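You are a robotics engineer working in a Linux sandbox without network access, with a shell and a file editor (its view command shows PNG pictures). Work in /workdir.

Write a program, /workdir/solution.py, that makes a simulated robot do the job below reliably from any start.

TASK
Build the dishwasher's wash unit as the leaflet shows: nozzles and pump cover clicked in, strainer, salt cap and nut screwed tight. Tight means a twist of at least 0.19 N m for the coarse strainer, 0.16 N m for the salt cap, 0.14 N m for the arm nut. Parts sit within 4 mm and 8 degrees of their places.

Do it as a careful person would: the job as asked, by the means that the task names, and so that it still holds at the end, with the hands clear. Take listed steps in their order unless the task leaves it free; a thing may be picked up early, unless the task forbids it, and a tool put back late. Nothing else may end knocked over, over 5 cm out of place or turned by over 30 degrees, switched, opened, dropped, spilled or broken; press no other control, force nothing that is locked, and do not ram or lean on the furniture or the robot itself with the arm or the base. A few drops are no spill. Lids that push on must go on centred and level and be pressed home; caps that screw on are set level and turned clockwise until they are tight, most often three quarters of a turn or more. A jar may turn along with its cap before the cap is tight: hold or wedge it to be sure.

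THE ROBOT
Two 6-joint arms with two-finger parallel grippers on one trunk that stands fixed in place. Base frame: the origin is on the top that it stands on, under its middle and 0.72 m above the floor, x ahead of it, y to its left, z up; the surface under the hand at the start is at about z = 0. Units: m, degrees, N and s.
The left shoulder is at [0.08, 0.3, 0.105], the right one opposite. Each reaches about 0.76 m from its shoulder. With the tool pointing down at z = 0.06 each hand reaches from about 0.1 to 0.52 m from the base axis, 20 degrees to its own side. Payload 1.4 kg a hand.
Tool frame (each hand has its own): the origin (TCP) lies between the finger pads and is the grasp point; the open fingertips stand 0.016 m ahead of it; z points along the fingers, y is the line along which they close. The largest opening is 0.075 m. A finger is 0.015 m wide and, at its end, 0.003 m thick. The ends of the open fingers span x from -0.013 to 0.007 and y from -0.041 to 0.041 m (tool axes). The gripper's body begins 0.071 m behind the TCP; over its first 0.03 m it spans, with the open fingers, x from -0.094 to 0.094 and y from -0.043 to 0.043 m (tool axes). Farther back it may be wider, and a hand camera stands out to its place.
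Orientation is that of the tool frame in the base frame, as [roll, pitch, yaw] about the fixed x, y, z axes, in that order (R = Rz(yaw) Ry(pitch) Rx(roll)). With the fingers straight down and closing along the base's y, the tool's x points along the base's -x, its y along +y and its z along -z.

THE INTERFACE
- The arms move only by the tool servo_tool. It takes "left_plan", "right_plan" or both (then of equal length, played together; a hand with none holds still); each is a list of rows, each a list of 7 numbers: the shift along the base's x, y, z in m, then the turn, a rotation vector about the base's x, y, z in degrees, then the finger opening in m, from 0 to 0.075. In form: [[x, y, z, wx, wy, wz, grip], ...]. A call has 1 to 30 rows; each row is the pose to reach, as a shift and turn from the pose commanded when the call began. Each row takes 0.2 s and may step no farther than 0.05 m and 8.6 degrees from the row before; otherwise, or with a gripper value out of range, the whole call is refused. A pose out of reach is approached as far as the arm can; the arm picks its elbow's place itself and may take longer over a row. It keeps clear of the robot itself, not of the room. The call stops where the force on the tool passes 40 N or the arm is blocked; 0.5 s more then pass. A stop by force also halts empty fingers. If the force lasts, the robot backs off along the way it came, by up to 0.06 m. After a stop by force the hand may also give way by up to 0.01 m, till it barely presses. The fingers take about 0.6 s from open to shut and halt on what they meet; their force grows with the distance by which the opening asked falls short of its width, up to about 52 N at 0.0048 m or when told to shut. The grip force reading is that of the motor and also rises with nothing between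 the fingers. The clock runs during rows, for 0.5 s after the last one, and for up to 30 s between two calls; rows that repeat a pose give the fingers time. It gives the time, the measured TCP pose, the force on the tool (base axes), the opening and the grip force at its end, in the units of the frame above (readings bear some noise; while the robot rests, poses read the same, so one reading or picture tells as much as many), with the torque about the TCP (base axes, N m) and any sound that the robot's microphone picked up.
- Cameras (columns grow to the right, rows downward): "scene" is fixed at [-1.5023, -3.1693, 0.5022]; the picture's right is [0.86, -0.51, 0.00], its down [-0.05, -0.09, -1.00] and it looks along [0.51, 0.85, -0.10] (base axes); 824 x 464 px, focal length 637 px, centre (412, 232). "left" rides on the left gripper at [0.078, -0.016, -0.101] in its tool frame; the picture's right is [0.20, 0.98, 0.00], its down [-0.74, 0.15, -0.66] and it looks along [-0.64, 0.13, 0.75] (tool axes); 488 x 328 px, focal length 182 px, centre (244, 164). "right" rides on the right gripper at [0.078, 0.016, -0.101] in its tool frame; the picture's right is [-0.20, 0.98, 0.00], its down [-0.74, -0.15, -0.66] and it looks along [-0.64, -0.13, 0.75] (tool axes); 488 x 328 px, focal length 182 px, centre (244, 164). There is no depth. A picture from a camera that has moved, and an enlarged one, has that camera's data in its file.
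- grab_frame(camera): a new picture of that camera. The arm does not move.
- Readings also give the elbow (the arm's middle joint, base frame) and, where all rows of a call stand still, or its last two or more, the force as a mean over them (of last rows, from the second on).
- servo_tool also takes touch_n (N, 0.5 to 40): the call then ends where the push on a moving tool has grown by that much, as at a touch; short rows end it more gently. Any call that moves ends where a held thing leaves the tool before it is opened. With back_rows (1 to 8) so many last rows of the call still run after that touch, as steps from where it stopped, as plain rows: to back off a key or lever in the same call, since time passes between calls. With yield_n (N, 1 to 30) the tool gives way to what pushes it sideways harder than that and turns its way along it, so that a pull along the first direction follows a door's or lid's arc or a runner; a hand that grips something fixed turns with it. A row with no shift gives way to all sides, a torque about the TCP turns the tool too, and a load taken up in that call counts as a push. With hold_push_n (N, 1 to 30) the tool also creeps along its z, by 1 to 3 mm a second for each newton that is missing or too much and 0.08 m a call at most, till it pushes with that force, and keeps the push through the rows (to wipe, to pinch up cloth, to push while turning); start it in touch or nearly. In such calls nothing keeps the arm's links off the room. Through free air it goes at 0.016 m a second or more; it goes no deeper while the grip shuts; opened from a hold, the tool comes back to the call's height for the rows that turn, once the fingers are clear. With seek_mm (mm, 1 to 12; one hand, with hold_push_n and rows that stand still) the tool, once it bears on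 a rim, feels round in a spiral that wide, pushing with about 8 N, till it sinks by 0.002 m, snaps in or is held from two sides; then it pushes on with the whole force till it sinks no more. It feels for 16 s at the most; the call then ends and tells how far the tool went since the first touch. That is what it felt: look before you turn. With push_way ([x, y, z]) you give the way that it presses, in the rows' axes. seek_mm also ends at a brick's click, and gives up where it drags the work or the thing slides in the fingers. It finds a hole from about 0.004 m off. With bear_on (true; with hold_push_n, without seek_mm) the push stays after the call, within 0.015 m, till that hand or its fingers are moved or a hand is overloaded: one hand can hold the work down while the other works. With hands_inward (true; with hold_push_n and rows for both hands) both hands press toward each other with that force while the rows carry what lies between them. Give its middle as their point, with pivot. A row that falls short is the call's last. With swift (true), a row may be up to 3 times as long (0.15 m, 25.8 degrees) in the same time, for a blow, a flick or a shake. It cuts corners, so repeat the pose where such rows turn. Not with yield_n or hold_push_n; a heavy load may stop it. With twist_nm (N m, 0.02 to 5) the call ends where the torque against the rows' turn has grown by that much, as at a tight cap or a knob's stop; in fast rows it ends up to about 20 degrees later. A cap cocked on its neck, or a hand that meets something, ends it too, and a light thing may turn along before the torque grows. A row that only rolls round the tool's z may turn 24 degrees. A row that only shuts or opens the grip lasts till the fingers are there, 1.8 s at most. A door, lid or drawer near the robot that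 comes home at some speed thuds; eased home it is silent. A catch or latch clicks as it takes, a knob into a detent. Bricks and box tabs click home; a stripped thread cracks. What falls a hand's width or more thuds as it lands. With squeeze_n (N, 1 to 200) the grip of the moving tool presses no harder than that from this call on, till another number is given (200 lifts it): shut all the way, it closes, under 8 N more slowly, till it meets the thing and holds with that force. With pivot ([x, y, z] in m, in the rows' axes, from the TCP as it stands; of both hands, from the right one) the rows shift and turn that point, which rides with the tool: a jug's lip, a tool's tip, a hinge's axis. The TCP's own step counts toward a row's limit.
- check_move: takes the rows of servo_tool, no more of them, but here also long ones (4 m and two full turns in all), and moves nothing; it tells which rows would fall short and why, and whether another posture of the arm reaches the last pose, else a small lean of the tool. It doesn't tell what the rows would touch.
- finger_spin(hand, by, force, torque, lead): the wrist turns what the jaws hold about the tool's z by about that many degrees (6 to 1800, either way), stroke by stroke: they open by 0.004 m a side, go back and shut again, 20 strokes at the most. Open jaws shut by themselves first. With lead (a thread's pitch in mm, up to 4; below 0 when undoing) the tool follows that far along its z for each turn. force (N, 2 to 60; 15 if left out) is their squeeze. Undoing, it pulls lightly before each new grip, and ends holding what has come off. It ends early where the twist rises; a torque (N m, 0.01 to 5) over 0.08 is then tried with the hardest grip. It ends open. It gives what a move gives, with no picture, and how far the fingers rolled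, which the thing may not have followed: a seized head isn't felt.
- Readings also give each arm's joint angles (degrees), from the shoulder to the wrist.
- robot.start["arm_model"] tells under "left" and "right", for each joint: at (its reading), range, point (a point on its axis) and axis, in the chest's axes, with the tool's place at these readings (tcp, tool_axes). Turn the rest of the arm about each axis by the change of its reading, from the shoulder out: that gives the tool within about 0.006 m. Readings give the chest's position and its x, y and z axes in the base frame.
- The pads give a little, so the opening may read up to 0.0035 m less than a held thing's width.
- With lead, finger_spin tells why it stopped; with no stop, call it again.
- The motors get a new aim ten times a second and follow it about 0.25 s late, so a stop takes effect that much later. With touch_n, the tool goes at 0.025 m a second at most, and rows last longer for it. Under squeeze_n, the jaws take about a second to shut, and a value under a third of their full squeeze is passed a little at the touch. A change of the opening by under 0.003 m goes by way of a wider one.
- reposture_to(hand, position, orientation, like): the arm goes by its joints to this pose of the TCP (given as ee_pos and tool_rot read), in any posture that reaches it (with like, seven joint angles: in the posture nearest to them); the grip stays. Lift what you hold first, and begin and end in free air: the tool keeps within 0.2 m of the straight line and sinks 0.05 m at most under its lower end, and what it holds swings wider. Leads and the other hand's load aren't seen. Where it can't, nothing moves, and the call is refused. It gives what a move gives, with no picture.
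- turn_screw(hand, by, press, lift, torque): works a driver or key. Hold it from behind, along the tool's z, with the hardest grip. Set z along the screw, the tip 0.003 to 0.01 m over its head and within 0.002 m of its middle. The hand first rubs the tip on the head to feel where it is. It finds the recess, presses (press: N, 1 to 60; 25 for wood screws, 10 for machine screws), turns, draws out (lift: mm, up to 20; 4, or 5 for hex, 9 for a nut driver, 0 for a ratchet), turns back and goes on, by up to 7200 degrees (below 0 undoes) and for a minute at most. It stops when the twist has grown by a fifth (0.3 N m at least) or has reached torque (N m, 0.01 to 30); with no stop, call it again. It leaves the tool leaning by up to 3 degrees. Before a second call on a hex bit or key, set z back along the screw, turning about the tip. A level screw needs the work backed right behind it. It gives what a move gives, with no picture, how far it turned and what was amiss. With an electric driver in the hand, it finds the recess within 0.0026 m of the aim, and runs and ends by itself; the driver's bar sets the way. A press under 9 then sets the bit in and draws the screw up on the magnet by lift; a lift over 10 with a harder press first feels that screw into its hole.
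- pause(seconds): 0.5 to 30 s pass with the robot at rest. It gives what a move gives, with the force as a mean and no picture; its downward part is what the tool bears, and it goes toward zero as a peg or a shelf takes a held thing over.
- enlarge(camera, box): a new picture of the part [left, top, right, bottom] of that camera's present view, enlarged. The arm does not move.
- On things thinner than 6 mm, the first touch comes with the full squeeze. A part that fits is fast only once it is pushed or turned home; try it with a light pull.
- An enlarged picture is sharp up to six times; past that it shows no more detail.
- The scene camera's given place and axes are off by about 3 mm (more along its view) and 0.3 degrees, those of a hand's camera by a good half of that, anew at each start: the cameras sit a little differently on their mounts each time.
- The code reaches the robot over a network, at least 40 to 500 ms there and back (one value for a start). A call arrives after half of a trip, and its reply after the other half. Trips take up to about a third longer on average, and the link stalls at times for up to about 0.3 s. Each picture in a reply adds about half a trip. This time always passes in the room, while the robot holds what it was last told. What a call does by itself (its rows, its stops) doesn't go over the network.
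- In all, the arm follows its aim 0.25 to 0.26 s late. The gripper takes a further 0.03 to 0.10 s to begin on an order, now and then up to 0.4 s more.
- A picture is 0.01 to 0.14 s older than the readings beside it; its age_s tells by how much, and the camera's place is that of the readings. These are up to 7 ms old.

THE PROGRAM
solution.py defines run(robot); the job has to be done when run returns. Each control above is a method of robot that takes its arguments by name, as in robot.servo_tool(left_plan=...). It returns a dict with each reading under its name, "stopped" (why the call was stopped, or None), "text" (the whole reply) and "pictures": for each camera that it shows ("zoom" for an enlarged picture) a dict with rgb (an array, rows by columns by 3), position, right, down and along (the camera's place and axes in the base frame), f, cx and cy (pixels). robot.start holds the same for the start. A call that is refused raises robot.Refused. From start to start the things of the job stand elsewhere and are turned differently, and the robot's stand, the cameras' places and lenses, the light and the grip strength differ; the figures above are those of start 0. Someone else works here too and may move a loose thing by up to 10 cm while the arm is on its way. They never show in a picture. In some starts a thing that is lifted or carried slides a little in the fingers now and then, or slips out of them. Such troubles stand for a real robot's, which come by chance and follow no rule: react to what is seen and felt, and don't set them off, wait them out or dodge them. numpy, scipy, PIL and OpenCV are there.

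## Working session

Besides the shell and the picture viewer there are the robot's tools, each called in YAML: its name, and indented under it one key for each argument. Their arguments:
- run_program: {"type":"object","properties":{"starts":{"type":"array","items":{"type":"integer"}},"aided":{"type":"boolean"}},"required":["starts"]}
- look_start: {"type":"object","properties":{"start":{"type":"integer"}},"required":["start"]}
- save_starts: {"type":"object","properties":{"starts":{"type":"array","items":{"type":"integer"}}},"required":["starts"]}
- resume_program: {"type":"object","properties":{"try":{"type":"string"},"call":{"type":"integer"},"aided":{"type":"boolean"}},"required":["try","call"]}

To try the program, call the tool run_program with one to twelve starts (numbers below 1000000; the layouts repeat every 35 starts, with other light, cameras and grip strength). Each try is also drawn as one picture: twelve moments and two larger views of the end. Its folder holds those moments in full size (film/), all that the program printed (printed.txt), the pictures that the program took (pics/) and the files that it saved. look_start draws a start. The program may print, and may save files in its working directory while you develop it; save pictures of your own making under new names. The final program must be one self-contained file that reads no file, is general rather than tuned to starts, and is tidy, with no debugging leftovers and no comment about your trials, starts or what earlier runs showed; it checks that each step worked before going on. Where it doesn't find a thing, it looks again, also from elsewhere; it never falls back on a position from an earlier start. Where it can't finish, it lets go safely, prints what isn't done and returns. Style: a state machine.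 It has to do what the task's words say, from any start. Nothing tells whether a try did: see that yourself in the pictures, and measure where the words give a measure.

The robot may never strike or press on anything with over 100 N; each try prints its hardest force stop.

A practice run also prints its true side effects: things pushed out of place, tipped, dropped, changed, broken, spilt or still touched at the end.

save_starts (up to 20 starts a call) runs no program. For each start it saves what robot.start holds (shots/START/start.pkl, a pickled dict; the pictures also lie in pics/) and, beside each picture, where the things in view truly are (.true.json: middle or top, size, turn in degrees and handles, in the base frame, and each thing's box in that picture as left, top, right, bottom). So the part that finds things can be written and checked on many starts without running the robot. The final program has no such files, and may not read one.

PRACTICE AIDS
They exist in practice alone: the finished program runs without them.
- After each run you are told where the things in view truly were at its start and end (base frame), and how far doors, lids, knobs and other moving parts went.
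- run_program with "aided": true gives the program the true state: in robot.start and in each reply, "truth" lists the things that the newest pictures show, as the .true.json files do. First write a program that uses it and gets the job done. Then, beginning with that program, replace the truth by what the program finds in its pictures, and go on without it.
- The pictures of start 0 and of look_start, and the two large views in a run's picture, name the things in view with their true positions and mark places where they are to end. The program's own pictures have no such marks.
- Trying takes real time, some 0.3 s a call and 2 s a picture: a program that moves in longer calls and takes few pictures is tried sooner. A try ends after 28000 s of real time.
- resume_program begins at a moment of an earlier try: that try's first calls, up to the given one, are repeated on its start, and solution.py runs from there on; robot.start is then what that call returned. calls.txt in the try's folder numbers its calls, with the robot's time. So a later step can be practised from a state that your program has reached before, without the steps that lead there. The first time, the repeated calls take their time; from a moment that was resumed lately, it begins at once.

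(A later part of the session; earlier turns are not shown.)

```bash
cd /workdir && cat src/a_base.py src/b_arm.py
```

```text
"""Builds the dishwasher's wash unit.

Lengths are in millimetres and angles in degrees, except where the robot is called.
Poses are 4 x 4 matrices; a part's own z runs up its axis from its foot.
"""
from dataclasses import dataclass

import cv2
import numpy as np
from scipy.spatial import ConvexHull
from scipy.spatial.transform import Rotation

HANDS = ('left', 'right')
UP = np.array([0., 0., 1.])
RAD = np.pi / 180


# ---------------------------------------------------------------- geometry

def norm(v):
    return np.linalg.norm(v, axis=-1)


def unit(v):
    return v / np.maximum(norm(v), 1e-12)[..., None]


def angle(a, b):
    return np.arctan2(norm(np.cross(a, b)), (a * b).sum(-1)) / RAD


def bearing(v):
    return np.arctan2(v[..., 1], v[..., 0]) / RAD


def wrap(deg, period=360):
    return (deg + period / 2) % period - period / 2


def rot(axis, deg):
    c, s = np.cos(np.multiply(deg, RAD)), np.sin(np.multiply(deg, RAD))
    j, k = (axis + 1) % 3, (axis + 2) % 3
    R = np.zeros(np.shape(c) + (3, 3))
    R[..., axis, axis] = 1
    R[..., j, j] = R[..., k, k] = c
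    R[..., k, j], R[..., j, k] = s, -s
    return R


def turn(vector):
    return Rotation.from_rotvec(np.multiply(vector, RAD)).as_matrix()


def turn_of(R):
    return Rotation.from_matrix(R).as_rotvec() / RAD


def swing(a, b):
    """The least rotation that takes direction a to b."""
    return turn(unit(np.cross(a, b) + [1e-9, 0, 0]) * angle(a, b))


def pose(p=(0, 0, 0), R=np.eye(3)):
    T = np.zeros(np.broadcast_shapes(np.shape(p)[:-1], np.shape(R)[:-2]) + (4, 4))
    T[..., :3, :3], T[..., :3, 3], T[..., 3, 3] = R, p, 1
    return T


def inv(T):
    R = np.swapaxes(T[..., :3, :3], -1, -2)
    return pose(-(R @ T[..., :3, 3:])[..., 0], R)


def place(T, points):
    points = np.asarray(points, float)
    if points.ndim == 1:
        return T[..., :3, :3] @ points + T[..., :3, 3]
    return points @ np.swapaxes(T[..., :3, :3], -1, -2) + T[..., None, :3, 3]


def twist(d):
    return pose(d[..., :3], turn(d[..., 3:]))


def twist_of(T):
    return np.concatenate([T[..., :3, 3], turn_of(T[..., :3, :3])], -1)


def between(A, B, n):
    """n poses on the straight way from A (left out) to B."""
    t = np.arange(1, n + 1)[:, None] / n
    R = turn(t * turn_of(B[:3, :3] @ A[:3, :3].T)) @ A[:3, :3]
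    return pose(A[:3, 3] + t * (B[:3, 3] - A[:3, 3]), R)


def about(point, R):
    """The motion that turns by R about a point."""
    return pose(point - R @ point, R)


# ---------------------------------------------------------------- arm kinematics

BASE = {'left': np.array([60., 300., 0.]), 'right': np.array([60., -300., 0.])}
MOUNT = {'left': pose([78, -16, -100.3], turn([-34.35, -27.95, 74.70])),
         'right': pose([78, 16, -100.3], turn([-29.52, -36.24, 96.83]))}
DOWN = np.diag([-1., 1., -1.])
JOINT_LOW = np.array([-140, -88, 2, -88, -88, -118])
JOINT_HIGH = np.array([140, 118, 175, 88, 88, 118])
SHOULDER, UPPER_ARM = np.array([20., 0, 105]), np.array([0., 0, 264])
FOREARM, WRIST, GRIPPER = np.array([245., 0, 60]), np.array([74., 0, 0]), np.array([44., 0, 166.4])


def chain(q):
    """Joint points, the wrist link's axes and the tool pose, from the arm's own base."""
    waist, fore = rot(2, q[..., 0]), q[..., 1] + q[..., 2] - 90
    link = waist @ rot(1, fore + q[..., 3])
    steps = [waist @ SHOULDER, waist @ rot(1, q[..., 1]) @ UPPER_ARM, waist @ rot(1, fore) @ FOREARM, link @ WRIST]
    points = np.cumsum(np.stack(steps, -2), -2)
    R = link @ rot(2, q[..., 4]) @ rot(0, q[..., 5]) @ rot(1, 90)
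    return points, link, pose(points[..., 3, :] + R @ GRIPPER, R)


def solve(T):
    """Joint angles for a tool pose given from the arm's own base; NaN where out of reach."""
    R = T[..., :3, :3]
    wrist = T[..., :3, 3] - R @ GRIPPER
    waist = bearing(wrist)
    L = rot(2, -waist) @ R
    pitch = np.arctan2(-L[..., 2, 2], L[..., 0, 2])
    side = np.arcsin(np.clip(L[..., 1, 2], -1, 1)) / RAD
    r = norm(wrist[..., :2]) - SHOULDER[0] - WRIST[0] * np.cos(pitch)
    z = wrist[..., 2] - SHOULDER[2] + WRIST[0] * np.sin(pitch)
    a, b, d = norm(UPPER_ARM), norm(FOREARM), np.hypot(r, z)
    with np.errstate(invalid='ignore'):
        upper = 90 - (np.arctan2(z, r) + np.arccos((a * a + d * d - b * b) / (2 * a * d))) / RAD
        elbow = 180 - (np.arccos((a * a + b * b - d * d) / (2 * a * b)) - np.arctan2(FOREARM[2], FOREARM[0])) / RAD
    M = np.swapaxes(rot(1, pitch / RAD) @ rot(2, side), -1, -2) @ L
    roll = np.arctan2(M[..., 1, 0], -M[..., 2, 0]) / RAD
    return np.stack([waist, upper, elbow, pitch / RAD - upper - elbow + 90, side, roll], -1)


def slack(q):
    """Degrees left to the nearest joint limit."""
    return np.nan_to_num(np.minimum(q - JOINT_LOW, JOINT_HIGH - q).min(-1), nan=-99)


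def weight_torques(q):
    points, link, T = chain(q)
    hand = points[..., 3:, :] + 60 * T[..., None, :3, 2]
    middles = np.concatenate([(points[..., :-1, :] + points[..., 1:, :]) / 2, hand], -2)
    weights = 9.81e-3 * np.array([1.4, 1., .5, .9])
    torques = np.zeros(q.shape)
    for j in range(4):
        lever = weights[j:] @ (middles[..., j:, :] - points[..., j:j + 1, :])
        axis = link[..., :, 2 if j == 3 else 1]
        torques[..., j + 1] = lever[..., 0] * axis[..., 1] - lever[..., 1] * axis[..., 0]
    return torques


def aimed(hand, point, lean=0., yaw=0.):
    """Tool pose at a point: fingers down, leaning away from the arm's base."""
    return pose(point, rot(2, bearing(point - BASE[hand])) @ rot(1, -lean) @ rot(2, yaw) @ DOWN)


def polar(hand, inward, radius, z, lean):
    """Tool pose by the arm's swing toward the other arm, its radius and its height."""
    side = -1 if hand == 'left' else 1
    return aimed(hand, BASE[hand] + rot(2, side * inward) @ [radius, 0, z], lean)


class Calibration:
    """Kalman filter over the sump plate's place and over what parts each arm from its readings:
    joint offsets, flex under weight, joint gains, the stand and the camera's mount."""
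    MEAN = np.r_[[0] * 6, 0, .1, .1, .35, .4, 0, [0] * 18]
    SPREAD = np.r_[.7, 1, 1.7, 2.3, 1.7, 1.5, 0, .05, .1, .25, .4, 0, [1] * 6,
                   7, 4, 2, .5, .8, .1, 1.2, 1.2, 1.2, .12, .12, .12]
    OWN = {'left': slice(0, 30), 'right': slice(30, 60)}

    def __init__(self):
        self.x = np.r_[self.MEAN, self.MEAN, 0, 0, 0]
        self.P = np.diag(np.r_[self.SPREAD, self.SPREAD, 1, 1, 1] ** 2)

    def own(self, hand, x):
        return (self.x if x is None else x)[..., self.OWN[hand]]

    def joint_error(self, hand, q, x=None):
        y = self.own(hand, x)
        return y[..., :6] + y[..., 6:12] * weight_torques(q) + y[..., 12:18] * (q - [0, 10, 80, 70, 0, 0]) / 100

    def stand(self, hand, x=None):
        return pose(BASE[hand]) @ twist(self.own(hand, x)[..., 18:24])

    def tool(self, hand, q, x=None):
        """Where the tool truly is when the joints read q."""
        return self.stand(hand, x) @ chain(q + self.joint_error(hand, q, x))[2]

    def mount(self, hand, x=None):
        return MOUNT[hand] @ twist(self.own(hand, x)[..., 24:])

    def camera(self, hand, q, x=None):
        return self.tool(hand, q, x) @ self.mount(hand, x)

    def joints(self, hand, T):
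        """What the joints read when the tool truly is at T."""
        q = true = solve(inv(self.stand(hand)) @ T)
        for _ in range(2):
            q = true - self.joint_error(hand, q)
        return q

    def plate(self, x=None):
        x = self.x if x is None else x
        return pose(x[..., 60:] * [1, 1, 0], rot(2, x[..., 62]))

    def put_plate(self, T, spread):
        self.x[60:] = T[0, 3], T[1, 3], bearing(T[:, 0])
        self.P[60:], self.P[:, 60:] = 0, 0
        self.P[60:, 60:] = np.diag(np.square(spread))

    def linear(self, f):
        values = f(self.x + 1e-4 * np.eye(64, 63))
        return values[-1], (values[:-1] - values[-1]).T / 1e-4

    def spread(self, hand, q, T=None):
        """Covariance of the twist, about itself, by which a thing at T (or the plate) may seem off."""
        def view(x):
            return inv(self.camera(hand, q, x)) @ (self.plate(x) if T is None else T)
        J = self.linear(lambda x: twist_of(inv(view(self.x)) @ view(x)))[1]
        return J @ self.P @ J.T

    def update(self, miss, noise):
        x0 = self.x
        for _ in range(2):
            r, J = self.linear(miss)
            K = self.P @ J.T @ np.linalg.inv(J @ self.P @ J.T + np.diag(np.square(noise)))
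            self.x = x0 - K @ (r + J @ (x0 - self.x))
        self.P = self.P - K @ J @ self.P

    def saw_plate(self, hand, q, seen):
        """Takes in the plate's pose as seen from a hand's camera."""
        self.update(lambda x: twist_of(inv(self.plate(x)) @ self.camera(hand, q, x) @ seen), [.7] * 3 + [.17] * 3)
```

```bash
cd /workdir && cat src/c_shapes.py
```

```text
# ---------------------------------------------------------------- shapes and their edges

class Lathe:
    """A turned shape; its profile runs anticlockwise round the material in the (radius, z) plane."""

    def __init__(self, profile, at=(0, 0), count=40, smooth=()):
        self.profile, self.at = np.array(profile, float), np.array([*at, 0.])
        a = np.arange(count) * 2 * np.pi / count
        self.ring = np.c_[np.cos(a), np.sin(a), 0 * a]
        rings = [r * self.ring + z * UP for i, (r, z) in enumerate(self.profile) if r > 0 and i not in smooth]
        self.points, self.tangents = np.vstack(rings), np.tile(np.cross(UP, self.ring), (len(rings), 1))
        self.faces = [(*p, *q) for p, q in zip(self.profile, self.profile[1:])]

    def edges(self, eye):
        e = eye - self.at
        points, tangents = [self.points], [self.tangents]
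        for r0, z0, r1, z1 in self.faces:
            if z1 - z0 < 2.5:
                continue
            slope = (r1 - r0) / (z1 - z0)
            half = np.arccos(np.clip((r0 + slope * (e[2] - z0)) / max(norm(e[:2]), 1e-6), -1, 1))
            n = int(np.clip((z1 - z0) / 2, 3, 25))
            t = (np.arange(n)[:, None] + .5) / n
            for b in np.arctan2(e[1], e[0]) + np.array([half, -half]):
                out = np.array([np.cos(b), np.sin(b), 0])
                points.append((r0 + t * (r1 - r0) + .02) * out + (z0 + t * (z1 - z0)) * UP)
                tangents.append(np.tile(unit(slope * out + UP), (n, 1)))
        return np.vstack(points) + self.at, np.vstack(tangents)

    def hides(self, points, eye):
        Q, D, far = points - self.at, unit(eye - points), norm(eye - points)
        hit = np.zeros(len(points), bool)
        with np.errstate(all='ignore'):
            for r0, z0, r1, z1 in self.faces:
                if z0 == z1:
                    t = (z0 - Q[:, 2]) / D[:, 2]
                    r = norm(Q[:, :2] + t[:, None] * D[:, :2])
                    hit |= (t > .2) & (t < far) & ((r - r0) * (r - r1) < 0)
                    continue
                slope = (r1 - r0) / (z1 - z0)
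                r = r0 + slope * (Q[:, 2] - z0)
                a = D[:, 0] ** 2 + D[:, 1] ** 2 - (slope * D[:, 2]) ** 2
                b = Q[:, 0] * D[:, 0] + Q[:, 1] * D[:, 1] - r * slope * D[:, 2]
                root = np.sqrt(b * b - a * (Q[:, 0] ** 2 + Q[:, 1] ** 2 - r * r))
                for t in (-b - root) / a, (-b + root) / a:
                    z = Q[:, 2] + t * D[:, 2]
                    hit |= (t > .2) & (t < far) & ((z - z0) * (z - z1) < 0)
        return hit

    def solids(self):
        """Convex pieces, as points, that together fill its outline."""
        return [np.vstack([r0 * self.ring + z0 * UP, r1 * self.ring + z1 * UP]) + self.at
                for r0, z0, r1, z1 in self.faces if z1 > z0]


class Slab:
    """A convex outline, anticlockwise, between two heights; holes may be seen into as deep as `skin`."""

    def __init__(self, corners, low, high, levels=None, step=6., skin=0.):
        corners = np.array(corners, float)
        sides = np.roll(corners, -1, 0) - corners
        out = unit(np.c_[sides[:, 1], -sides[:, 0]])
        self.normals = np.vstack([np.c_[out, 0 * out[:, 0]], UP, -UP])
        self.offsets = np.r_[(out * corners).sum(1), high, -low]
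        counts = np.maximum(1, norm(sides) // step).astype(int)
        rim = np.vstack([c + np.outer((np.arange(n) + .5) / n, s) for c, s, n in zip(corners, sides, counts)])
        levels = levels or (low, high)
        self.points = np.vstack([np.c_[rim, np.full(len(rim), z)] for z in levels])
        self.tangents = np.tile(np.c_[np.repeat(unit(sides), counts, 0), np.zeros(len(rim))], (len(levels), 1))
        self.corners = np.array([(*c, z) for c in corners for z in (low, high)])
        self.solid_below = high - skin

    def edges(self, eye):
        return self.points, self.tangents

    def hides(self, points, eye):
        rate, room = (eye - points) @ self.normals.T, self.offsets - .01 - points @ self.normals.T
        with np.errstate(all='ignore'):
            t = room / rate
        crossed = np.where(rate < 0, t, 0).max(1).clip(0) < np.where(rate >= 0, t, 1).min(1).clip(None, 1)
        return crossed & ((points[:, 2] < self.solid_below) | (points[:, 2] > self.offsets[-2]))

    def solids(self):
        return [self.corners]


def box(a, b, x=0, y=0):
    return [(x + a, y + b), (x - a, y + b), (x - a, y - b), (x + a, y - b)]


def rounded(a, b, r):
    return [np.array(c) + r * np.array([np.cos(t), np.sin(t)])
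            for k, c in enumerate(box(a - r, b - r)) for t in np.pi / 2 * (k + np.linspace(0, 1, 5))]


def tube(outer, inner, height, chamfer):
    return [Lathe([(inner, 0), (outer, 0), (outer, height), (inner + chamfer, height), (inner, height - chamfer),
                   (inner, 0)], smooth=(5,))]


def bore(x, y, radius, top, depth, count):
    return Lathe([(radius + 1, top), (radius, top - 1), (radius, top - depth)], (x, y), count, smooth=(0, 2))


def nozzle(dot):
    return [Lathe([(0, 0), (3.2, 0), (3.8, .8), (3.8, 7.4), (7.5, 7.4), (7.5, 18.6), (5, 22), (dot, 22), (0, 22)],
                  count=30, smooth=(2,))]


def blocks(T, rows):
    """Obstacles that stand on the table, each from (x, y, half length, half width, rounding, low, high)."""
    rows = np.array(rows, float)
    xy = place(T, rows[:, :3] * [1, 1, 0])[:, :2]
    return np.c_[xy, np.full(len(rows), bearing(T[:, 0])), rows[:, 2:5], rows[:, 5:] + T[2, 3]]


# ---------------------------------------------------------------- the kit

DECK = 22.4
FILTER, PUMP, VALVE, SALT, SPINDLE = (-82, -40), (-75, 48), (75, 48), (82, -40), (0, 0)
PLATE = [Slab(rounded(134.7, 87.7, 25), 0, 20, levels=[20]),
         Slab(rounded(130.8, 84.2, 22.7), 20, DECK, levels=[DECK]),
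         Lathe([(31.6, DECK), (31.6, 33), (29.6, 33), (28.4, 31.8), (28.4, DECK)], FILTER, 56, smooth=(2,)),
         Lathe([(23.8, DECK), (23.8, 32.6), (20.5, 32.6), (20.5, DECK)], PUMP, 44),
         Lathe([(2.45, DECK), (2.45, 36), (0, 37)], PUMP, 8, smooth=(1,)),
         Lathe([(12, DECK), (12, 35.1), (5.5, 35.1), (4.3, 33.9), (4.3, DECK)], VALVE, 24, smooth=(2,)),
         Lathe([(22, DECK), (22, 35.6), (17, 35.6), (17, DECK)], SALT, 40),
         Lathe([(7.9, DECK), (7.9, 121.3), (6.2, 123), (0, 123)], count=16)]
PLATE_BLOCKS = [(0, 0, 110, 63, 25, 0, DECK), (*FILTER, 0, 0, 31.6, 0, 33), (*PUMP, 0, 0, 23.8, 0, 35),
                (*VALVE, 0, 0, 12, 0, 35), (*SALT, 0, 0, 22, 0, 35.6), (*SPINDLE, 0, 0, 8, 0, 123)]
ARM_REST_BLOCKS = [(0, 0, 63, 30, 0, 0, 12)]
NOZZLE_BOARD_BLOCKS = [(0, 0, 95, 125, 0, 0, 8), (0, 20, 75, 12, 0, 0, 16), (0, -65, 80, 42, 0, 0, 20)]
SUMP_BOARD_BLOCKS = [(0, 0, 105, 125, 0, 0, 8), (72, -88, 16, 16, 0, 0, 24)]
ARM_OUTLINE = [(180, 8), (172, 14.3), (30, 24), (-30, 24), (-172, 14.3), (-180, 8)]
ARM_OUTLINE += [(-x, -y) for x, y in ARM_OUTLINE]
SPRAY_HOLES, DRIVE_HOLES = (48, -48, 86, -86, 124, -124), (162, -162)


@dataclass(eq=False)
class Kind:
    name: str
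    colour: str
    height: float
    radius: float
    shapes: list
    width: float        # between the pads
    grip_at: float      # height of the grasp on the axis
    depth: float        # of the grasp from the fingertips
    seat: tuple         # on the plate; None for the wash arm's holes
    mouth: float        # height of its foot when it meets its seat
    home: float         # height of its foot when it is home
    drop: float = 0.    # how far over home it is let go
    clicks: bool = False
    torque: float = 0.  # least twist that counts as tight, N m
    pitch: float = 0.
    two_ended: bool = False

    @property
    def middle(self):
        return UP * self.height / 2

    @property
    def size(self):
        return max(self.height, 2 * self.radius)

    @property
    def gape(self):
        """How far the fingers open for it."""
        return min(self.width + 16, 75)

    def rise(self, axis):
        """Half its height when its axis points this way."""
        return abs(axis[2]) * self.height / 2 + norm(axis[:2]) * self.radius


SLEEVE = Kind('mesh sleeve', 'grey', 39.9, 27.6,
              [Lathe([(24.2, 0), (27.5, 0), (27.5, 5.8), (27.6, 33.5), (27.6, 39.9), (25.2, 39.9), (24.2, 38.9),
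                      (24.2, 0)], count=60, smooth=(7,))], 55, 30, 10, FILTER, 33, DECK, two_ended=True)
IMPELLER = Kind('pump impeller', 'yellow', 27, 17,
                [Lathe([(0, 0), (17, 0), (17, 3), (0, 3)]),
                 Lathe([(6.5, 11), (6.5, 26), (5.5, 27), (0, 27)], smooth=(0,))], 13, 22, 7, PUMP, 37, DECK)
CHECK_VALVE = Kind('check valve', 'red', 29, 12,
                   [Lathe([(0, 0), (3, 0), (3.9, 1), (3.9, 12), (12, 12), (12, 15.1), (6, 15.1), (6, 28.3), (5.2, 29),
                           (0, 29)], smooth=(2, 8))], 12, 25, 6, VALVE, 35.1, 23.8)
SALT_CAP = Kind('salt cap', 'green', 21, 26, [Lathe([(0, 0), (25.85, 0), (26, 19), (24, 21), (0, 21)], count=60)],
                52, 13, 8, SALT, 35.6, 25.5, torque=.16, pitch=4)
STRAINER = Kind('coarse strainer', 'black', 58.6, 29,
                [Lathe([(0, 0), (22.3, 0), (23.6, 1.5), (23.6, 39), (29, 39), (29, 43), (0, 43)], count=60,
                       smooth=(2,))], 58, 41, 6, FILTER, 62.2, 24.2, torque=.19, pitch=4)
COVER = Kind('pump cover', 'white', 34, 27, [Lathe([(0, 0), (27, 0), (27, 31), (24.5, 34), (0, 34)], count=60)],
             54, 22, 10, PUMP, 32.6, DECK, clicks=True)
PILLAR = Kind('arm pillar', 'black', 62.3, 13.9, tube(13.9, 8.4, 62.3, 1),
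              27.5, 48, 10, SPINDLE, 123, DECK, two_ended=True)
RING = Kind('bearing ring', 'white', 8, 17, tube(17, 8.5, 8, 1), 33.5, 4.5, 5, SPINDLE, 123, 84.4, two_ended=True)
WASH_ARM = Kind('wash arm', 'grey', 14, 24,
                [Slab(ARM_OUTLINE, 0, 14, skin=1.5), bore(0, 0, 8.3, 14, 14, 32)]
                + [bore(x, 0, 4.1, 14, 14, 16) for x in SPRAY_HOLES + DRIVE_HOLES], 48, 7, 7, SPINDLE, 123, 92.3)
WASHER = Kind('thrust washer', 'yellow', 3.4, 16, tube(16, 8.5, 3.4, .8),
              31.5, 1.7, 4, SPINDLE, 123, 106.3, drop=5, two_ended=True)
NUT = Kind('arm nut', 'black', 21.6, 17,
           [Lathe([(0, 0), (17, 0), (17, 14.5), (15.8, 18.6), (7.3, 21.5), (0, 21.6)], smooth=(4,))],
           34, 11, 7, SPINDLE, 123, 110.6, torque=.14, pitch=2)
SPRAY = Kind('spray nozzle', 'blue', 22, 7.5, nozzle(1.6), 15, 16.5, 5, None, 106.3, 98.9, clicks=True)
DRIVE = Kind('drive nozzle', 'orange', 22, 7.5, nozzle(2.7), 15, 16.5, 5, None, 106.3, 98.9, clicks=True)
HOLES = {SPRAY: SPRAY_HOLES, DRIVE: DRIVE_HOLES}
LEAFLET = [SLEEVE, IMPELLER, CHECK_VALVE, SALT_CAP, STRAINER, COVER, PILLAR, RING, WASH_ARM, WASHER, NUT,
           *[SPRAY] * 6, *[DRIVE] * 2]
KINDS = list(dict.fromkeys(LEAFLET))  #dbg


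@dataclass(eq=False)
class Part:
    kind: Kind
    pose: np.ndarray
    seated: bool = False

    @property
    def middle(self):
        return place(self.pose, self.kind.middle)

    def blocks(self):
        kind, T = self.kind, self.pose
        if kind is WASH_ARM:
            return blocks(T, [(0, 0, 60, 24, 0, 0, 14), (0, 0, 165, 3, 15, 0, 14)])
        axis = T[:3, 2]
        rise = kind.rise(axis)
        length = max(0, norm(axis[:2]) * kind.height / 2 - (1 - abs(axis[2])) * kind.radius / 2)
        return blocks(pose(self.middle, rot(2, bearing(axis))), [(0, 0, length, 0, kind.radius, -rise, rise)])
```

```bash
cd /workdir && cat src/d_vision.py src/e_plan.py
```

```text
# ---------------------------------------------------------------- fitting shapes to pictures

FRAME, FOCAL = np.array([488, 328]), 182.


def hand_pieces(opening):
    """Convex pieces of the hand that its own camera sees."""
    knee = [(9.5, 0, -15), (9.5, 6.5, -15), (-30, 0, -15), (-30, 6.5, -15)]
    finger = [np.array([(7.5, 0, 16), (7.5, 2.2, 16), (-2.5, 0, 16), (-2.5, 2.2, 16)] + knee),
              np.array(knee + [(11, 24, -55), (11, 24, -71), (10, 4.5, -71), (-62, 3, -71), (-62, 24, -71)])]
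    body = np.array([(x, y, z) for x in (-60, 9) for y in (-50, 50) for z in (-64, -95)])
    return [(piece + [0, opening / 2, 0]) * [1, side, 1] for side in (1, -1) for piece in finger] + [body]


class Picture:
    """A hand camera's picture, with the pixels that neither the hand nor other known things cover."""

    def __init__(self, data, hand, opening, calibration):
        self.rgb, self.f, self.centre = data['rgb'], data['f'], np.array([data['cx'], data['cy']]) - .5
        self.hand, self.calibration = hand, calibration
        axes = Rotation.from_matrix(np.c_[data['right'], data['down'], data['along']]).as_matrix()
        self.q = solve(pose(1e3 * np.array(data['position']) - BASE[hand], axes) @ inv(MOUNT[hand]))
        self.smooth = cv2.GaussianBlur(self.rgb.astype(np.float32), (0, 0), .6)
        self.free, self.fields = np.ones(self.rgb.shape[:2], bool), {}
        self.relocate()
        self.cover([place(self.tool, piece) for piece in hand_pieces(opening)], 1 + 2.5 * self.f / FOCAL)

    def relocate(self):
        self.tool = self.calibration.tool(self.hand, self.q)
        self.pose = self.tool @ self.calibration.mount(self.hand)

    def project(self, Q):
        return self.centre + self.f * Q[..., :2] / np.maximum(Q[..., 2:], 1)

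    def pixel(self, points):
        return self.project(place(inv(self.pose), points))

    def ray(self, pixels):
        flat = (np.asarray(pixels, float) - self.centre) / self.f
        return unit(np.concatenate([flat, np.ones_like(flat[..., :1])], -1)) @ self.pose[:3, :3].T

    def at_height(self, pixels, z):
        ray = self.ray(pixels)
        return self.pose[:3, 3] + ray * (z - self.pose[2, 3]) / np.minimum(ray[..., 2:], -1e-3)

    def silhouette(self, pieces):
        mask = np.zeros(self.free.shape, np.uint8)
        for points in pieces:
            Q = place(inv(self.pose), points)
            if Q[:, 2].max() > 10:
                corners = np.round(self.project(Q).clip(-2e4, 2e4) * 16).astype(np.int32)
                cv2.fillConvexPoly(mask, cv2.convexHull(corners), 1, 8, 4)
        return mask

    def cover(self, pieces, margin=3):
        self.free = self.free & (cv2.distanceTransform(1 - self.silhouette(pieces), cv2.DIST_L2, 3) > margin)
        self.fields = {}

    def shows(self, Q, border=3):
        u = self.project(Q)
        shown = (Q[:, 2] > 20) & (u > border).all(1) & (u < np.array(self.free.shape[::-1]) - border - 1).all(1)
        shown[shown] = self.free[u[shown, 1].astype(int), u[shown, 0].astype(int)]
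        return shown

    def field(self, blur):
        """Edge directions as doubled angles, blurred."""
        if not self.fields:
            gx, gy = cv2.Sobel(self.smooth, -1, 1, 0) / 8, cv2.Sobel(self.smooth, -1, 0, 1) / 8
            xx, xy, yy = (gx * gx).sum(2), (gx * gy).sum(2), (gy * gy).sum(2)
            self.fields[0] = np.dstack([xx - yy, 2 * xy]) * (self.free / (xx + yy + 60))[..., None].astype(np.float32)
        if blur not in self.fields:
            self.fields[blur] = cv2.GaussianBlur(self.fields[0], (0, 0), blur)
        return self.fields[blur]

    def edges(self, shapes, T):
        """A thing's edge points in view: in its frame, in the camera's, and their normals in the picture."""
        view = inv(self.pose) @ T
        eye = inv(view)[:3, 3]
        points, tangents = (np.vstack(a) for a in zip(*(shape.edges(eye) for shape in shapes)))
        shown = self.shows(place(view, points))
        for shape in shapes:
            shown[shown] = ~shape.hides(points[shown], eye)
        Q, t = place(view, points[shown]), tangents[shown] @ view[:3, :3].T
        along = unit(t[:, :2] * Q[:, 2:] - Q[:, :2] * t[:, 2:])
        return points[shown], Q, np.c_[-along[:, 1], along[:, 0]]

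    def match(self, Q, normals, reach):
        """Offset to the likeliest edge along each normal, and the trust in it."""
        steps = np.arange(-reach - 2, reach + 3)
        line = self.project(Q)[:, None] + steps[:, None] * normals[:, None]
        across = (normals[:, ::-1] * [1, -1])[:, None]
        colours = sum(cv2.remap(self.smooth, (line + k * across).astype(np.float32), None, cv2.INTER_CUBIC,
                                borderMode=cv2.BORDER_REPLICATE) for k in (-1, 0, 1)) / 3
        slope = norm(colours[:, 2:] - colours[:, :-2]) / 2
        mid, steps = slope[:, 1:-1], steps[2:-2]
        peaks = (mid >= slope[:, :-2]) & (mid >= slope[:, 2:])
        score = peaks * mid / (mid + 4) * np.exp(-(steps / reach) ** 2)
        i, j = np.arange(len(Q)), score.argmax(1)
        a, b, c = slope[i, j], slope[i, j + 1], slope[i, j + 2]
        offsets = (steps[j] + .5 * (a - c) / np.minimum(a - 2 * b + c, -1e-6)).clip(-reach, reach)
        return offsets, np.where(score[i, j] > 0, b * b / (b * b + 25), 0)


def pieces(shapes, T):
    return [place(T, solid) for shape in shapes for solid in shape.solids()]


def spread(sigmas, centre=(0, 0, 0)):
    """Covariance of a twist, from its spreads about a centre."""
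    A = np.eye(6)
    A[:3, 3:] = np.cross(centre, np.eye(3)).T * RAD
    return A @ np.diag(np.square(sigmas)) @ A.T


def search(picture, shapes, T, covariance, draws=900):
    """Coarse pose: draws poses round T and narrows in on those whose edges lie on the picture's."""
    points, Q, normals = picture.edges(shapes, T)
    if len(points) < 12:
        return T
    rng, view = np.random.default_rng(0), inv(picture.pose) @ T
    keep = rng.permutation(len(points))[:200]
    points, (nx, ny) = points[keep], normals[keep].T
    doubled = np.c_[nx * nx - ny * ny, 2 * nx * ny]
    root = np.linalg.cholesky(covariance + 1e-9 * np.eye(6))
    z = rng.normal(size=(3 * draws, 6))
    scatter = picture.project(place(view @ twist(z[:50] @ root.T), points)).std(0).mean()
    for blur in np.geomspace(np.clip(scatter / 4, 1.5, 8), 1.2, 5).round(1):
        u = picture.project(place(view @ twist(z @ root.T), points)).astype(np.float32)
        score = (cv2.remap(picture.field(blur), u, None, cv2.INTER_LINEAR) * doubled).sum(2).mean(1)
        best = z[np.argsort(.003 * (z * z).sum(1) - score)[:40]]
        z = best[rng.integers(0, 40, draws)]
        z = z + .6 * rng.multivariate_normal(np.zeros(6), np.cov(best.T) + 1e-4 * np.eye(6), draws)
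        z[0] = best[0]
    return T @ twist(best[0] @ root.T)


def fit(pictures, shapes, guess, covariance, coarse=True, reaches=(5, 4, 3, 2, 2)):
    """The pose that lays a thing's edges on the pictures', and the share of its edges that are found."""
    T = search(pictures[0], shapes, guess, covariance) if coarse else guess
    stiffness = np.linalg.inv(covariance + 1e-8 * np.eye(6))
    for reach in reaches:
        rows = []
        for picture in pictures:
            points, Q, normals = picture.edges(shapes, T)
            if len(points):
                g = np.c_[normals, -(normals * Q[:, :2]).sum(1) / Q[:, 2]] * picture.f / Q[:, 2:]
                g = g @ picture.pose[:3, :3].T @ T[:3, :3]
                rows.append((np.c_[g, np.cross(points, g) * RAD], *picture.match(Q, normals, reach)))
        if sum(len(row[1]) for row in rows) < 12:
            return T, 0.
        J, offsets, trust = (np.concatenate(a) for a in zip(*rows))
        moved, step = twist_of(inv(guess) @ T), np.zeros(6)
        for _ in range(4):
            w = trust / (1 + ((offsets - J @ step) / (.3 * reach)) ** 2)
            step = np.linalg.solve(J.T @ (J * w[:, None]) + stiffness, J.T @ (w * offsets) - stiffness @ moved)
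        T = T @ twist(step)
    for picture in pictures: picture.__dict__.setdefault('drawn', []).append(picture.project(picture.edges(shapes, T)[1]))  #dbg
    return T, (trust * (abs(offsets - J @ step) < 1)).mean()


# ---------------------------------------------------------------- room to move, and the choice of grasps

FULL_OPENING = 75.
TIP, FINGER_WAY = np.array([2.5, 0, 16]), np.array([-.37, 0, -.93])
HEADINGS = np.arange(0, 360, 7.5)
LEANS = np.r_[-180:-35:7.5, -35:50:5., 52.5:180:7.5]
ROBOT_BLOCKS = [(0, 0, 0, 0, 56, 0, 85), (-15, 0, 0, 0, 30, 0, 700)]
ROBOT_BLOCKS += [(x, y, *row) for x, y, _ in BASE.values()
                 for row in ((42, 106, 0, 0, 36), (0, 0, 68, 62, 122), (0, 0, 50, 0, 165))]
UNFIT = 1e3


def hand_balls(hand, opening):
    """The hand as balls in the tool's frame: x, y, z, radius and the clearance wanted."""
    balls = []
    for z in 16, 11, 4, -5, -15, -25, -35, -45, -53:
        back = np.interp(z, [-51, -45, -33, 16], [-94, -72, -52, -2.5])
        thickness = np.interp(z, [-55, -15, 16], [24, 6.5, 2.5])
        wanted = np.interp(z, [-45, -10, 16], [12, 6, 3.5])
        balls += [(x, side * (opening / 2 + y), z, 0, wanted) for side in (1, -1)
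                  for x in np.linspace(back, 7.5, int((7.5 - back) / 13) + 2) for y in (0, thickness)]
    balls += [(x, y, -75, 11, 12) for x in np.linspace(-88, -1, 7) for y in np.linspace(-39, 39, 6)]
    balls += [(-44, 0, z, 32, 14) for z in (-105, -135, -165)]
    y = MOUNT[hand][1, 3]
    balls += [(85, y, -109, 19, 14)] + [(x, y * x / 85, -117, 10, 14) for x in np.linspace(-10, 65, 6)]
    return np.array(balls)


def load_balls(kind, held):
    """A held part as balls in the tool's frame."""
    if kind is WASH_ARM:
        points, radius = [(x, y, 7) for x in np.linspace(-173, 173, 25) for y in (-11, 11)], 7
    else:
        radius = min(kind.radius, kind.height / 2, 8)
        ring = rot(2, np.arange(0, 360, 36.)) @ [kind.radius - radius, 0, 0]
        points = np.vstack([ring + UP * z for z in (radius, kind.height - radius)])
    return np.c_[place(held, points), np.tile([radius, 10], (len(points), 1))]


def distances(points, rows):
    """From points (..., 3) to obstacles; the obstacles make the last axis."""
    points, rows = points[..., None].astype(np.float32), rows.astype(np.float32).T
    x, y, c, s = points[..., 0, :] - rows[0], points[..., 1, :] - rows[1], np.cos(rows[2] * RAD), np.sin(rows[2] * RAD)
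    u, v = abs(c * x + s * y) - rows[3], abs(c * y - s * x) - rows[4]
    side = np.hypot(u.clip(0), v.clip(0)) + np.maximum(u, v).clip(None, 0) - rows[5]
    height = np.maximum(points[..., 2, :] - rows[7], np.where(rows[6] > 30, rows[6], -99) - points[..., 2, :])
    return np.hypot(side.clip(0), height.clip(0)) + np.maximum(side, height).clip(None, 0)


def from_segment(points, a, b):
    way = (b - a)[..., None, :]
    off = points - a[..., None, :]
    return norm(off - ((off * way).sum(-1) / (way * way).sum(-1)).clip(0, 1)[..., None] * way)


def tightness(clear, wanted):
    """Cost of a clearance: nothing beyond twice what is wanted, steep past the touch."""
    share = clear / wanted
    return .1 * (2 - share).clip(0) + wanted * (1 - share).clip(0) ** 2 + 4 * (-clear).clip(0)


class Room:
    """The obstacles as now known. Past the patch of table that the kit covers, nothing is known."""

    def __init__(self, calibration, obstacles, patch):
        self.calibration, self.obstacles = calibration, obstacles
        self.fence = ConvexHull(patch).equations

    def outside(self, points):
        return (points[..., :2] @ self.fence[:, :2].T + self.fence[:, 2]).max(-1)

    def cost(self, hand, poses, balls, limit=UNFIT):
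        """How bad each tool pose is, by joint limits, clearances and reaching into the unknown."""
        shape, poses = poses.shape[:-2], poses.reshape(-1, 4, 4)
        q = self.calibration.joints(hand, poses)
        free = slack(q)
        costs = np.where(free > 1, 3 * (1 - free / 12).clip(0) ** 2 + .3 * (1 - free / 40).clip(0), UNFIT)
        fit = np.flatnonzero(costs < limit)
        for k in np.array_split(fit, len(fit) // 100 + 1) if len(fit) else ():
            costs[k] += self.crowding(hand, poses[k], q[k], balls)
        return costs.clip(None, UNFIT).reshape(shape)

    def crowding(self, hand, poses, q, balls):
        joints, link, _ = chain(q + self.calibration.joint_error(hand, q))
        joints = place(self.calibration.stand(hand), joints)
        shoulder, elbow, wrist, roll = np.moveaxis(joints, 1, 0)
        points = place(poses, balls[:, :3])
        cost = tightness(from_segment(points, shoulder, elbow) - balls[:, 3] - 44, 14).max(1)
        arm = np.stack([wrist, roll, roll + 72 * link[:, :, 2], (elbow + 3 * wrist) / 4], 1)
        points = np.concatenate([points, arm], 1)
        radii, wanted = np.r_[balls[:, 3], [36] * 4], np.r_[balls[:, 4], [20] * 4]
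        cost += tightness(points[..., 2] - radii, wanted).max(1)
        reach = norm(points[..., :2] - poses[:, None, :2, 3]).max() + 30
        near = self.obstacles[distances(poses[:, :3, 3] * [1, 1, 0] + UP * 100, self.obstacles).min(0) < reach + 100]
        low = points[..., 2].min(0) - radii < near[:, 7, None] + 2 * wanted
        for row, k in zip(near, low):
            if k.any():
                cost += tightness(distances(points[:, k], row[None])[..., 0] - radii[k], wanted[k]).max(1)
        height = points[..., 2] - radii
        beyond = self.outside(points) + radii - np.interp(height, [0, 125, 170, 300], [25, 30, 80, 130])
        return cost + (beyond.max(1).clip(0) / 25) ** 2


def grasp(kind, lean, heading):
    """The tool's pose in a part's frame."""
    R = rot(2, heading) @ rot(1, -np.asarray(lean)) @ DOWN
    return pose(UP * kind.grip_at - R @ (TIP + kind.depth * FINGER_WAY), R)


def levelled(T):
    """The same pose, turned about its own axis until its y is level."""
    return T @ pose(R=rot(2, bearing(T[2, :2]))) if norm(T[2, :2]) > .02 else T
```

```bash
cd /workdir && cat src/f_hand.py src/g_find.py
```

```text
# ---------------------------------------------------------------- the hands

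class Trouble(Exception):
    """A step did not go as meant."""


class Link:
    """The robot and its newest readings."""

    def __init__(self, robot):
        self.robot, self.readings = robot, robot.start
        self.calls, self.pictures, self.truth = 0, [], {}  #dbg

    def call(self, name, **arguments):
        try:
            reply = getattr(self.robot, name)(**arguments)
        except self.robot.Refused as refusal:
            raise Trouble(f'{name} was refused: {refusal}')
        if 'left_ee_pos' in reply:
            self.readings = reply
        watch(self, name, arguments, reply)  #dbg
        return reply


class Hand:
    def __init__(self, name, link, calibration):
        self.name, self.link, self.calibration = name, link, calibration
        self.jaws = FULL_OPENING
        self.load, self.held = None, None

    def reading(self, what):
        return self.link.readings[f'{self.name}_{what}']

    @property
    def read_pose(self):
        R = Rotation.from_euler('xyz', self.reading('tool_rot'), degrees=True).as_matrix()
        return pose(1e3 * np.array(self.reading('ee_pos')), R)

    @property
    def q(self):
        return solve(pose(-BASE[self.name]) @ self.read_pose)

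    @property
    def tool(self):
        return self.calibration.tool(self.name, self.q)

    @property
    def opening(self):
        return 1e3 * self.reading('opening')

    def balls(self, opening=None):
        if self.load is None:
            return hand_balls(self.name, self.opening if opening is None else opening)
        return np.vstack([hand_balls(self.name, self.load.kind.width), load_balls(self.load.kind, self.held)])

    def as_read(self, poses):
        q = self.calibration.joints(self.name, np.array(poses))
        if np.isnan(q).any():
            raise Trouble('a pose is out of reach')
        return pose(BASE[self.name]) @ chain(q)[2]

    def rows(self, poses, origin):
        shifts, turns = (poses[:, :3, 3] - origin[:3, 3]) / 1e3, turn_of(poses[:, :3, :3] @ origin[:3, :3].T)
        return {self.name + '_plan': np.c_[shifts, turns, np.full(len(poses), self.jaws / 1e3)].tolist()}

    def follow(self, poses, step=46., swing=8.2, hold=0, **options):
        """Runs through tool poses in rows no longer than step and swing."""
        origin = self.read_pose
        path = [origin]
        for T in self.as_read(poses):
            last = path[-1]
            count = max(norm(T[:3, 3] - last[:3, 3]) / step, norm(turn_of(T[:3, :3] @ last[:3, :3].T)) / swing)
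            path += list(between(last, T, max(1, int(np.ceil(count)))))
        path = np.array(path[1:] + path[-1:] * hold)
        while True:
            reply = self.link.call('servo_tool', **self.rows(path[:30], origin), **options)
            if reply['stopped'] or len(path) <= 30:
                return reply
            origin, path = path[29], path[30:]

    def shift(self, way, **options):
        return self.follow([pose(way) @ self.tool], **options)

    def settle(self, T, within=.7, tries=3):
        """Nudges the tool till it stands over T."""
        for _ in range(tries):
            if norm((T - self.tool)[:2, 3]) > within or abs((T - self.tool)[2, 3]) > 2 * within:
                self.follow([T])

    def set_jaws(self, opening, hold=0, **options):
        self.jaws = min(opening, FULL_OPENING)
        return self.follow([self.tool], hold=hold, **options)

    def allowed(self, poses):
        """Whether the robot would let the arm take these poses."""
        reply = self.link.call('check_move', **self.rows(self.as_read(poses), self.read_pose))
        return 'fall short' not in reply['text']

    def snap(self, point=None, size=None):
        """A picture; with a point, an enlarged one that spans `size` round it."""
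        if point is None:
            reply = self.link.call('grab_frame', camera=self.name)
        else:
            Q = place(inv(self.calibration.camera(self.name, self.q)), point)
            depth = max(Q[2], 1)
            span = np.clip(size * FOCAL * norm(Q) / depth ** 2, 55, FRAME[1]) * FRAME / FRAME[1]
            corner = np.clip(FRAME / 2 + FOCAL * Q[:2] / depth - span / 2, 0, FRAME - span)
            reply = self.link.call('enlarge', camera=self.name, box=np.r_[corner, corner + span].astype(int).tolist())
        picture = Picture(next(iter(reply['pictures'].values())), self.name, self.opening, self.calibration)
        picture.call = self.link.calls; self.link.pictures.append(picture)  #dbg
        return picture

    def raised(self, T, z, radius=0):
        """T taken up to a height and out to a radius, leaning outward as far as the reach needs."""
        offset = (T[:3, 3] - BASE[self.name]) * [1, 1, 0]
        way = unit(offset) * max(0, radius - norm(offset)) + UP * max(0, z - T[2, 3])
        leans = np.arange(0, 60, 3.)[:, None] * np.cross(unit(offset), UP)
        poses = pose(T[:3, 3] + way, turn(leans) @ T[:3, :3])
        free = slack(self.calibration.joints(self.name, poses))
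        return poses[np.argmax(free >= 3)] if way.any() and free.max() >= 3 else T

    def sweep(self, A, B):
        """Poses from A to B with all joints turning evenly, about a row apart."""
        qa, qb = self.calibration.joints(self.name, np.array([A, B]))
        if np.isnan(qa + qb).any():
            raise Trouble('a pose is out of reach')
        fine = self.calibration.tool(self.name, np.linspace(qa, qb, 80))
        steps = twist_of(inv(fine[:-1]) @ fine[1:])
        rows = np.r_[0, np.cumsum(np.maximum(norm(steps[:, :3]) / 42, norm(steps[:, 3:]) / 7.6))]
        t = np.interp(np.linspace(0, rows[-1], int(rows[-1]) + 2)[1:], rows, np.linspace(0, 1, 80))
        return self.calibration.tool(self.name, qa + t[:, None] * (qb - qa))

    def route(self, goal, room, opening=None):
        """The best way to a pose: up, across and down again."""
        start, balls = self.tool, self.balls(opening)
        wide, options = balls + [0, 0, 0, 10, 0], []
        heights = [0] + [z for z in range(70, 260, 30) if z > min(start[2, 3], goal[2, 3])]
        close = min(norm((T[:3, 3] - BASE[self.name])[:2]) for T in (start, goal)) < 220
        for z, radius in [(z, radius) for z in heights for radius in (0, 180, 250)[:1 + 2 * close]]:
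            A, B = self.raised(start, z, radius), self.raised(goal, z, radius)
            across = self.sweep(A, B)
            dense = np.concatenate([between(P, Q, 3) for P, Q in zip([A, *across], across)])
            ends = np.concatenate([between(start, A, 8), between(B, goal, 8)])
            away = np.minimum(norm(dense[:, :3, 3] - start[:3, 3]), norm(dense[:, :3, 3] - goal[:3, 3])) > 25
            cost = room.cost(self.name, np.concatenate([ends, dense[~away]]), balls).max()
            cost += room.cost(self.name, dense[away], wide).max(initial=0) + z / 250
            options.append((cost, ([] if A is start else [A]) + list(across) + ([] if B is goal else [goal])))
        return min(options, key=lambda option: option[0])

    def travel(self, goal, room, opening=None):
        cost, path = self.route(goal, room, opening)
        log('travel', self.name, 'cost %.1f' % cost, 'top %.0f' % max(T[2, 3] for T in path))  #dbg
        if opening is not None:
            self.jaws = opening
        reply = self.follow(path, hold=1)
        if reply['stopped']:
            raise Trouble(f"the {self.name} hand was stopped: {reply['stopped']}")


# ---------------------------------------------------------------- finding things

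CELL = 4.
MAP = np.stack(np.meshgrid(np.arange(-60, 720, CELL), np.arange(-820, 820, CELL), [0.], indexing='ij'), -1)[:, :, 0]
USUAL_WOOD = np.array([.35, -.43, 4.8])
COLOURS = {  # by redness, blueness and brightness against the table's wood
    'blue': lambda r, b, v: (b > .58) & (r > -.9),
    'green': lambda r, b, v: (r < -.42) & (b < .15),
    'red': lambda r, b, v: (r > .33) & (b > -.13),
    'orange': lambda r, b, v: (r > .2) & (b < -.13),
    'yellow': lambda r, b, v: (r + b < -.27) & (b < -.1) & (abs(r + .14) < .26),
    'grey': lambda r, b, v: (b - r > .27) & (b < .58) & (r > -.5),
    'black': lambda r, b, v: COLOURS['grey'](r, b, v) & (v < -.1) | (v < -1.05) & (abs(r) < .3) & (abs(b - .2) < .35),
    'white': lambda r, b, v: COLOURS['grey'](r, b, v) & (v > -.25),
}
AXES = np.array([rot(2, around) @ rot(1, tilt) @ UP for tilt in np.arange(0, 181, 22.5)
                 for around in np.linspace(0, 360, max(1, round(16 * np.sin(tilt * RAD))), endpoint=False)])
NOZZLE_BOARD = [Slab(box(95, 125), 0, 8, levels=[8]), Slab(box(80, 42, 0, -65), 8, 20, levels=[20], skin=1.5),
                *[Slab(box(75, 3, 0, y), 8, 16, levels=[16]) for y in (11, 29)],
                *[bore(x, y, 4.5, 21, 12, 8) for x in (-60, -20, 20, 60) for y in (-40, -90)]]
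SUMP_BOARD = [Slab(box(105, 125), 0, 8, levels=[8]), Slab(box(16, 16, 72, -88), 8, 24, levels=[24], step=3.)]


def in_reach(points):
    return (points[..., 0] > -40) & (np.minimum(*(norm((points - base)[..., :2]) for base in BASE.values())) < 660)


def shades(picture):
    r, g, b = np.moveaxis(np.log(picture.smooth + 8), 2, 0)
    return np.dstack([r - g, b - g, (r + g + b) / 3])


def wood_shade(picture, otherwise=USUAL_WOOD):
    """The shade of the table in a whole picture."""
    pixels = np.argwhere(picture.free[::3, ::3]) * 3
    values = shades(picture)[tuple(pixels[in_reach(picture.at_height(pixels[:, ::-1], 0))].T)]
    warm = values[values[:, 0] - values[:, 1] > .45]
    return np.median(warm, 0) if len(warm) > 1000 else otherwise


def coloured(picture, colour):
    return COLOURS[colour](*np.moveaxis(shades(picture) - picture.wood, 2, 0)) & picture.free


def from_above(picture, image, z):
    """An image of a picture's, laid on the map at a height; zero where the map is not seen."""
    Q = place(inv(picture.pose), MAP + z * UP)
    u = np.where(Q[..., 2:] > 20, picture.project(Q), -9).astype(np.float32)
    return cv2.remap((image * picture.free).astype(np.float32), u, None, cv2.INTER_LINEAR)


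def best_place(layers, stencils):
    """Slides and turns stencils over layers of the map; the pose where they agree most."""
    options = []
    for yaw in np.arange(0, 180, 3):
        score = in_reach(MAP) * sum(cv2.filter2D(layer, -1, stencil, borderType=cv2.BORDER_CONSTANT)
                                    for layer, stencil in zip(layers, stencils(yaw)))
        options.append((score.max(), pose(MAP.reshape(-1, 3)[score.argmax()], rot(2, yaw))))
    return max(options, key=lambda option: option[0])[1]


def on_stencil(corners, yaw):
    return np.round((np.array(corners) @ rot(2, yaw)[:2, :2].T / CELL + 55)[:, ::-1] * 16).astype(np.int32)


def grey_patch(pictures, corners, z):
    """Where a flat grey thing of this outline best stands out from the wood."""
    def stencils(yaw):
        inside = cv2.fillPoly(np.zeros((111, 111), np.float32), [on_stencil(corners, yaw)], 1, 8, 4)
        rim = cv2.dilate(inside, np.ones((11, 11))) - inside
        return [inside / inside.sum() - rim / rim.sum()]
    grey = sum(from_above(picture, 2. * coloured(picture, 'grey') - 1, z) for picture in pictures)
    return best_place([np.clip(grey, -1, 1)], stencils)


def either_way(pictures, shapes, T, sigmas):
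    """Fits a thing at T and half a turn from it; the better of the two."""
    pictures = sorted(pictures, key=lambda picture: -len(picture.edges(shapes, T)[0]))[:3]
    fits = []
    for half_turn in 0, 180:
        found, _ = fit(pictures, shapes, T @ pose(R=rot(2, half_turn)), spread(sigmas))
        fits.append(fit(pictures, shapes, found, spread(np.multiply(sigmas, .4))))
    return max(fits, key=lambda found: found[1])


def find_plate(picture):
    """The sump plate in one picture, however far off the camera's pose is."""
    return either_way([picture], PLATE, grey_patch([picture], rounded(135, 88, 25), DECK), (7, 7, 12, 3, 3, 3))


def find_wash_arm(pictures):
    T = pose(12 * UP) @ grey_patch(pictures, ARM_OUTLINE, 22)
    return either_way(pictures, WASH_ARM.shapes, T, (8, 6, 6, 3, 1.5, 2))


def find_board(pictures, shapes):
    """A wooden board on the wooden table, by its edges on the map."""
    corners = shapes[0].corners[::2, :2]

    def stencils(yaw):
        layers = np.zeros((2, 111, 111), np.float32)
        points = on_stencil(corners, yaw)
        for k in range(4):
            for layer, wave in zip(layers, (np.cos, np.sin)):
                cv2.line(layer, points[k], points[k - 1], float(wave(2 * (yaw + 90 * k) * RAD)), 1, 8, 4)
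        return layers

    layers, views = 0, .5
    for picture in pictures:
        seen = cv2.erode(from_above(picture, ~coloured(picture, 'grey'), 6), np.ones((5, 5))) > .99
        brightness = from_above(picture, shades(picture)[..., 2], 6)
        gy, gx = cv2.Sobel(brightness, -1, 1, 0), cv2.Sobel(brightness, -1, 0, 1)
        layers = layers + np.array([gx * gx - gy * gy, 2 * gx * gy]) * seen / (gx * gx + gy * gy + .1)
        views = views + seen
    layers = [cv2.GaussianBlur(np.float32(layer / views), (0, 0), 1) for layer in layers]
    return either_way(pictures, shapes, best_place(layers, stencils), (4, 4, 1.5, .4, .4, 1.5))


def filled(picture, kind, distance):
    """The pixels of a kind's colour, with small gaps and all holes closed."""
    gap = int(np.clip((5 if kind is SLEEVE else 1.5) * picture.f / distance, 1, 31))
    mask = cv2.morphologyEx(coloured(picture, kind.colour).astype(np.uint8), cv2.MORPH_CLOSE, np.ones((gap, gap)))
    outlines, _ = cv2.findContours(mask, cv2.RETR_LIST, cv2.CHAIN_APPROX_SIMPLE)
    for outline in outlines:
        if cv2.contourArea(outline) < (2.5 * kind.size * picture.f / distance) ** 2:
            cv2.drawContours(mask, [outline], 0, 1, -1)
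    return mask


def sightings(picture, kind):
    """Places where a whole picture shows a patch of a kind's colour and about its size."""
    _, _, stats, middles = cv2.connectedComponentsWithStats(filled(picture, kind, 330))
    points = picture.at_height(middles[1:], kind.height / 2 + 5)
    Q = place(inv(picture.pose), points)
    areas = stats[1:, 4] * Q[:, 2] ** 3 / picture.f ** 2 / norm(Q)
    share = areas / (kind.radius * (1.1 * kind.height + 2.3 * kind.radius))
    return points[in_reach(points) & (share > .2) & (share < 3) & (stats[1:, 4] > 7) & (norm(Q) < 620)]


def likeness(picture, kind, T, mask):
    """How well a part at T would explain the pixels of its colour, from 0 to 1."""
    inside = picture.silhouette(pieces(kind.shapes, T))
    around = cv2.distanceTransform(1 - inside, cv2.DIST_L2, 3) < .2 * np.sqrt(inside.sum())
    seen, mask = (inside > 0) & picture.free, mask > 0
    return (seen & mask).sum() / max((seen | around & mask).sum(), .7 * inside.sum(), 1)


def identify(picture, kind, point, floor):
    """A part near a point in an enlarged picture, however it lies: its pose and the trust in it."""
    mask = filled(picture, kind, norm(point - picture.pose[:3, 3]))

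    def shrunk(image):
        return cv2.resize(image.astype(np.float32), None, fx=.25, fy=.25, interpolation=cv2.INTER_AREA)

    def resting(axis, pixel):
        middle = picture.at_height(pixel, floor(point) + kind.rise(axis))
        return pose(middle, swing(UP, axis)) @ pose(-kind.middle)

    small, centre, guesses = shrunk(picture.free * (2. * mask - 1)), picture.pixel(point), []
    anchor = np.clip(centre / 4, 0, np.array(small.shape[::-1]) - 1).astype(int)
    for axis in AXES[AXES[:, 2] > -.1] if kind.two_ended else AXES:
        inside = shrunk(picture.silhouette(pieces(kind.shapes, resting(axis, centre))))
        rim = cv2.dilate(inside, np.ones((7, 7))) - inside
        score = cv2.filter2D(small, -1, (inside - .5 * rim) / max(inside.sum() + .5 * rim.sum(), 1),
                             anchor=tuple(anchor.tolist()), borderType=cv2.BORDER_CONSTANT)
        best = np.array(np.unravel_index(score.argmax(), score.shape))[::-1]
        guesses.append((score.max() + .1 * (axis[2] > .99), axis, centre + 4 * (best - anchor)))
    guesses.sort(key=lambda guess: -guess[0])
    tried, options = [], [(np.eye(4), 0.)]
    for score, axis, pixel in guesses:
        if len(tried) < 6 and score > max(.3, guesses[0][0] - .25) and all(angle(axis, a) > 30 for a in tried):
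            tried.append(axis)
            T, _ = fit([picture], kind.shapes, resting(axis, pixel), spread((2, 2, 2.5, 8, 8, .1), kind.middle))
            options.append(appraise(picture, kind, T, (2, 2, 2, 4, 4, .1), mask, coarse=False))
    return max(options, key=lambda option: option[1])


def appraise(picture, kind, guess, sigmas, mask=None, coarse=True):
    """Fits a part near a guess; the trust goes by both its edges and its colour."""
    T, found = fit([picture], kind.shapes, guess, spread(sigmas, kind.middle), coarse)
    if mask is None:
        mask = filled(picture, kind, norm(T[:3, 3] - picture.pose[:3, 3]))
    picture.__dict__.setdefault('scores', []).append((T, found, likeness(picture, kind, T, mask)))  #dbg
    return T, found * np.sqrt(likeness(picture, kind, T, mask))
```

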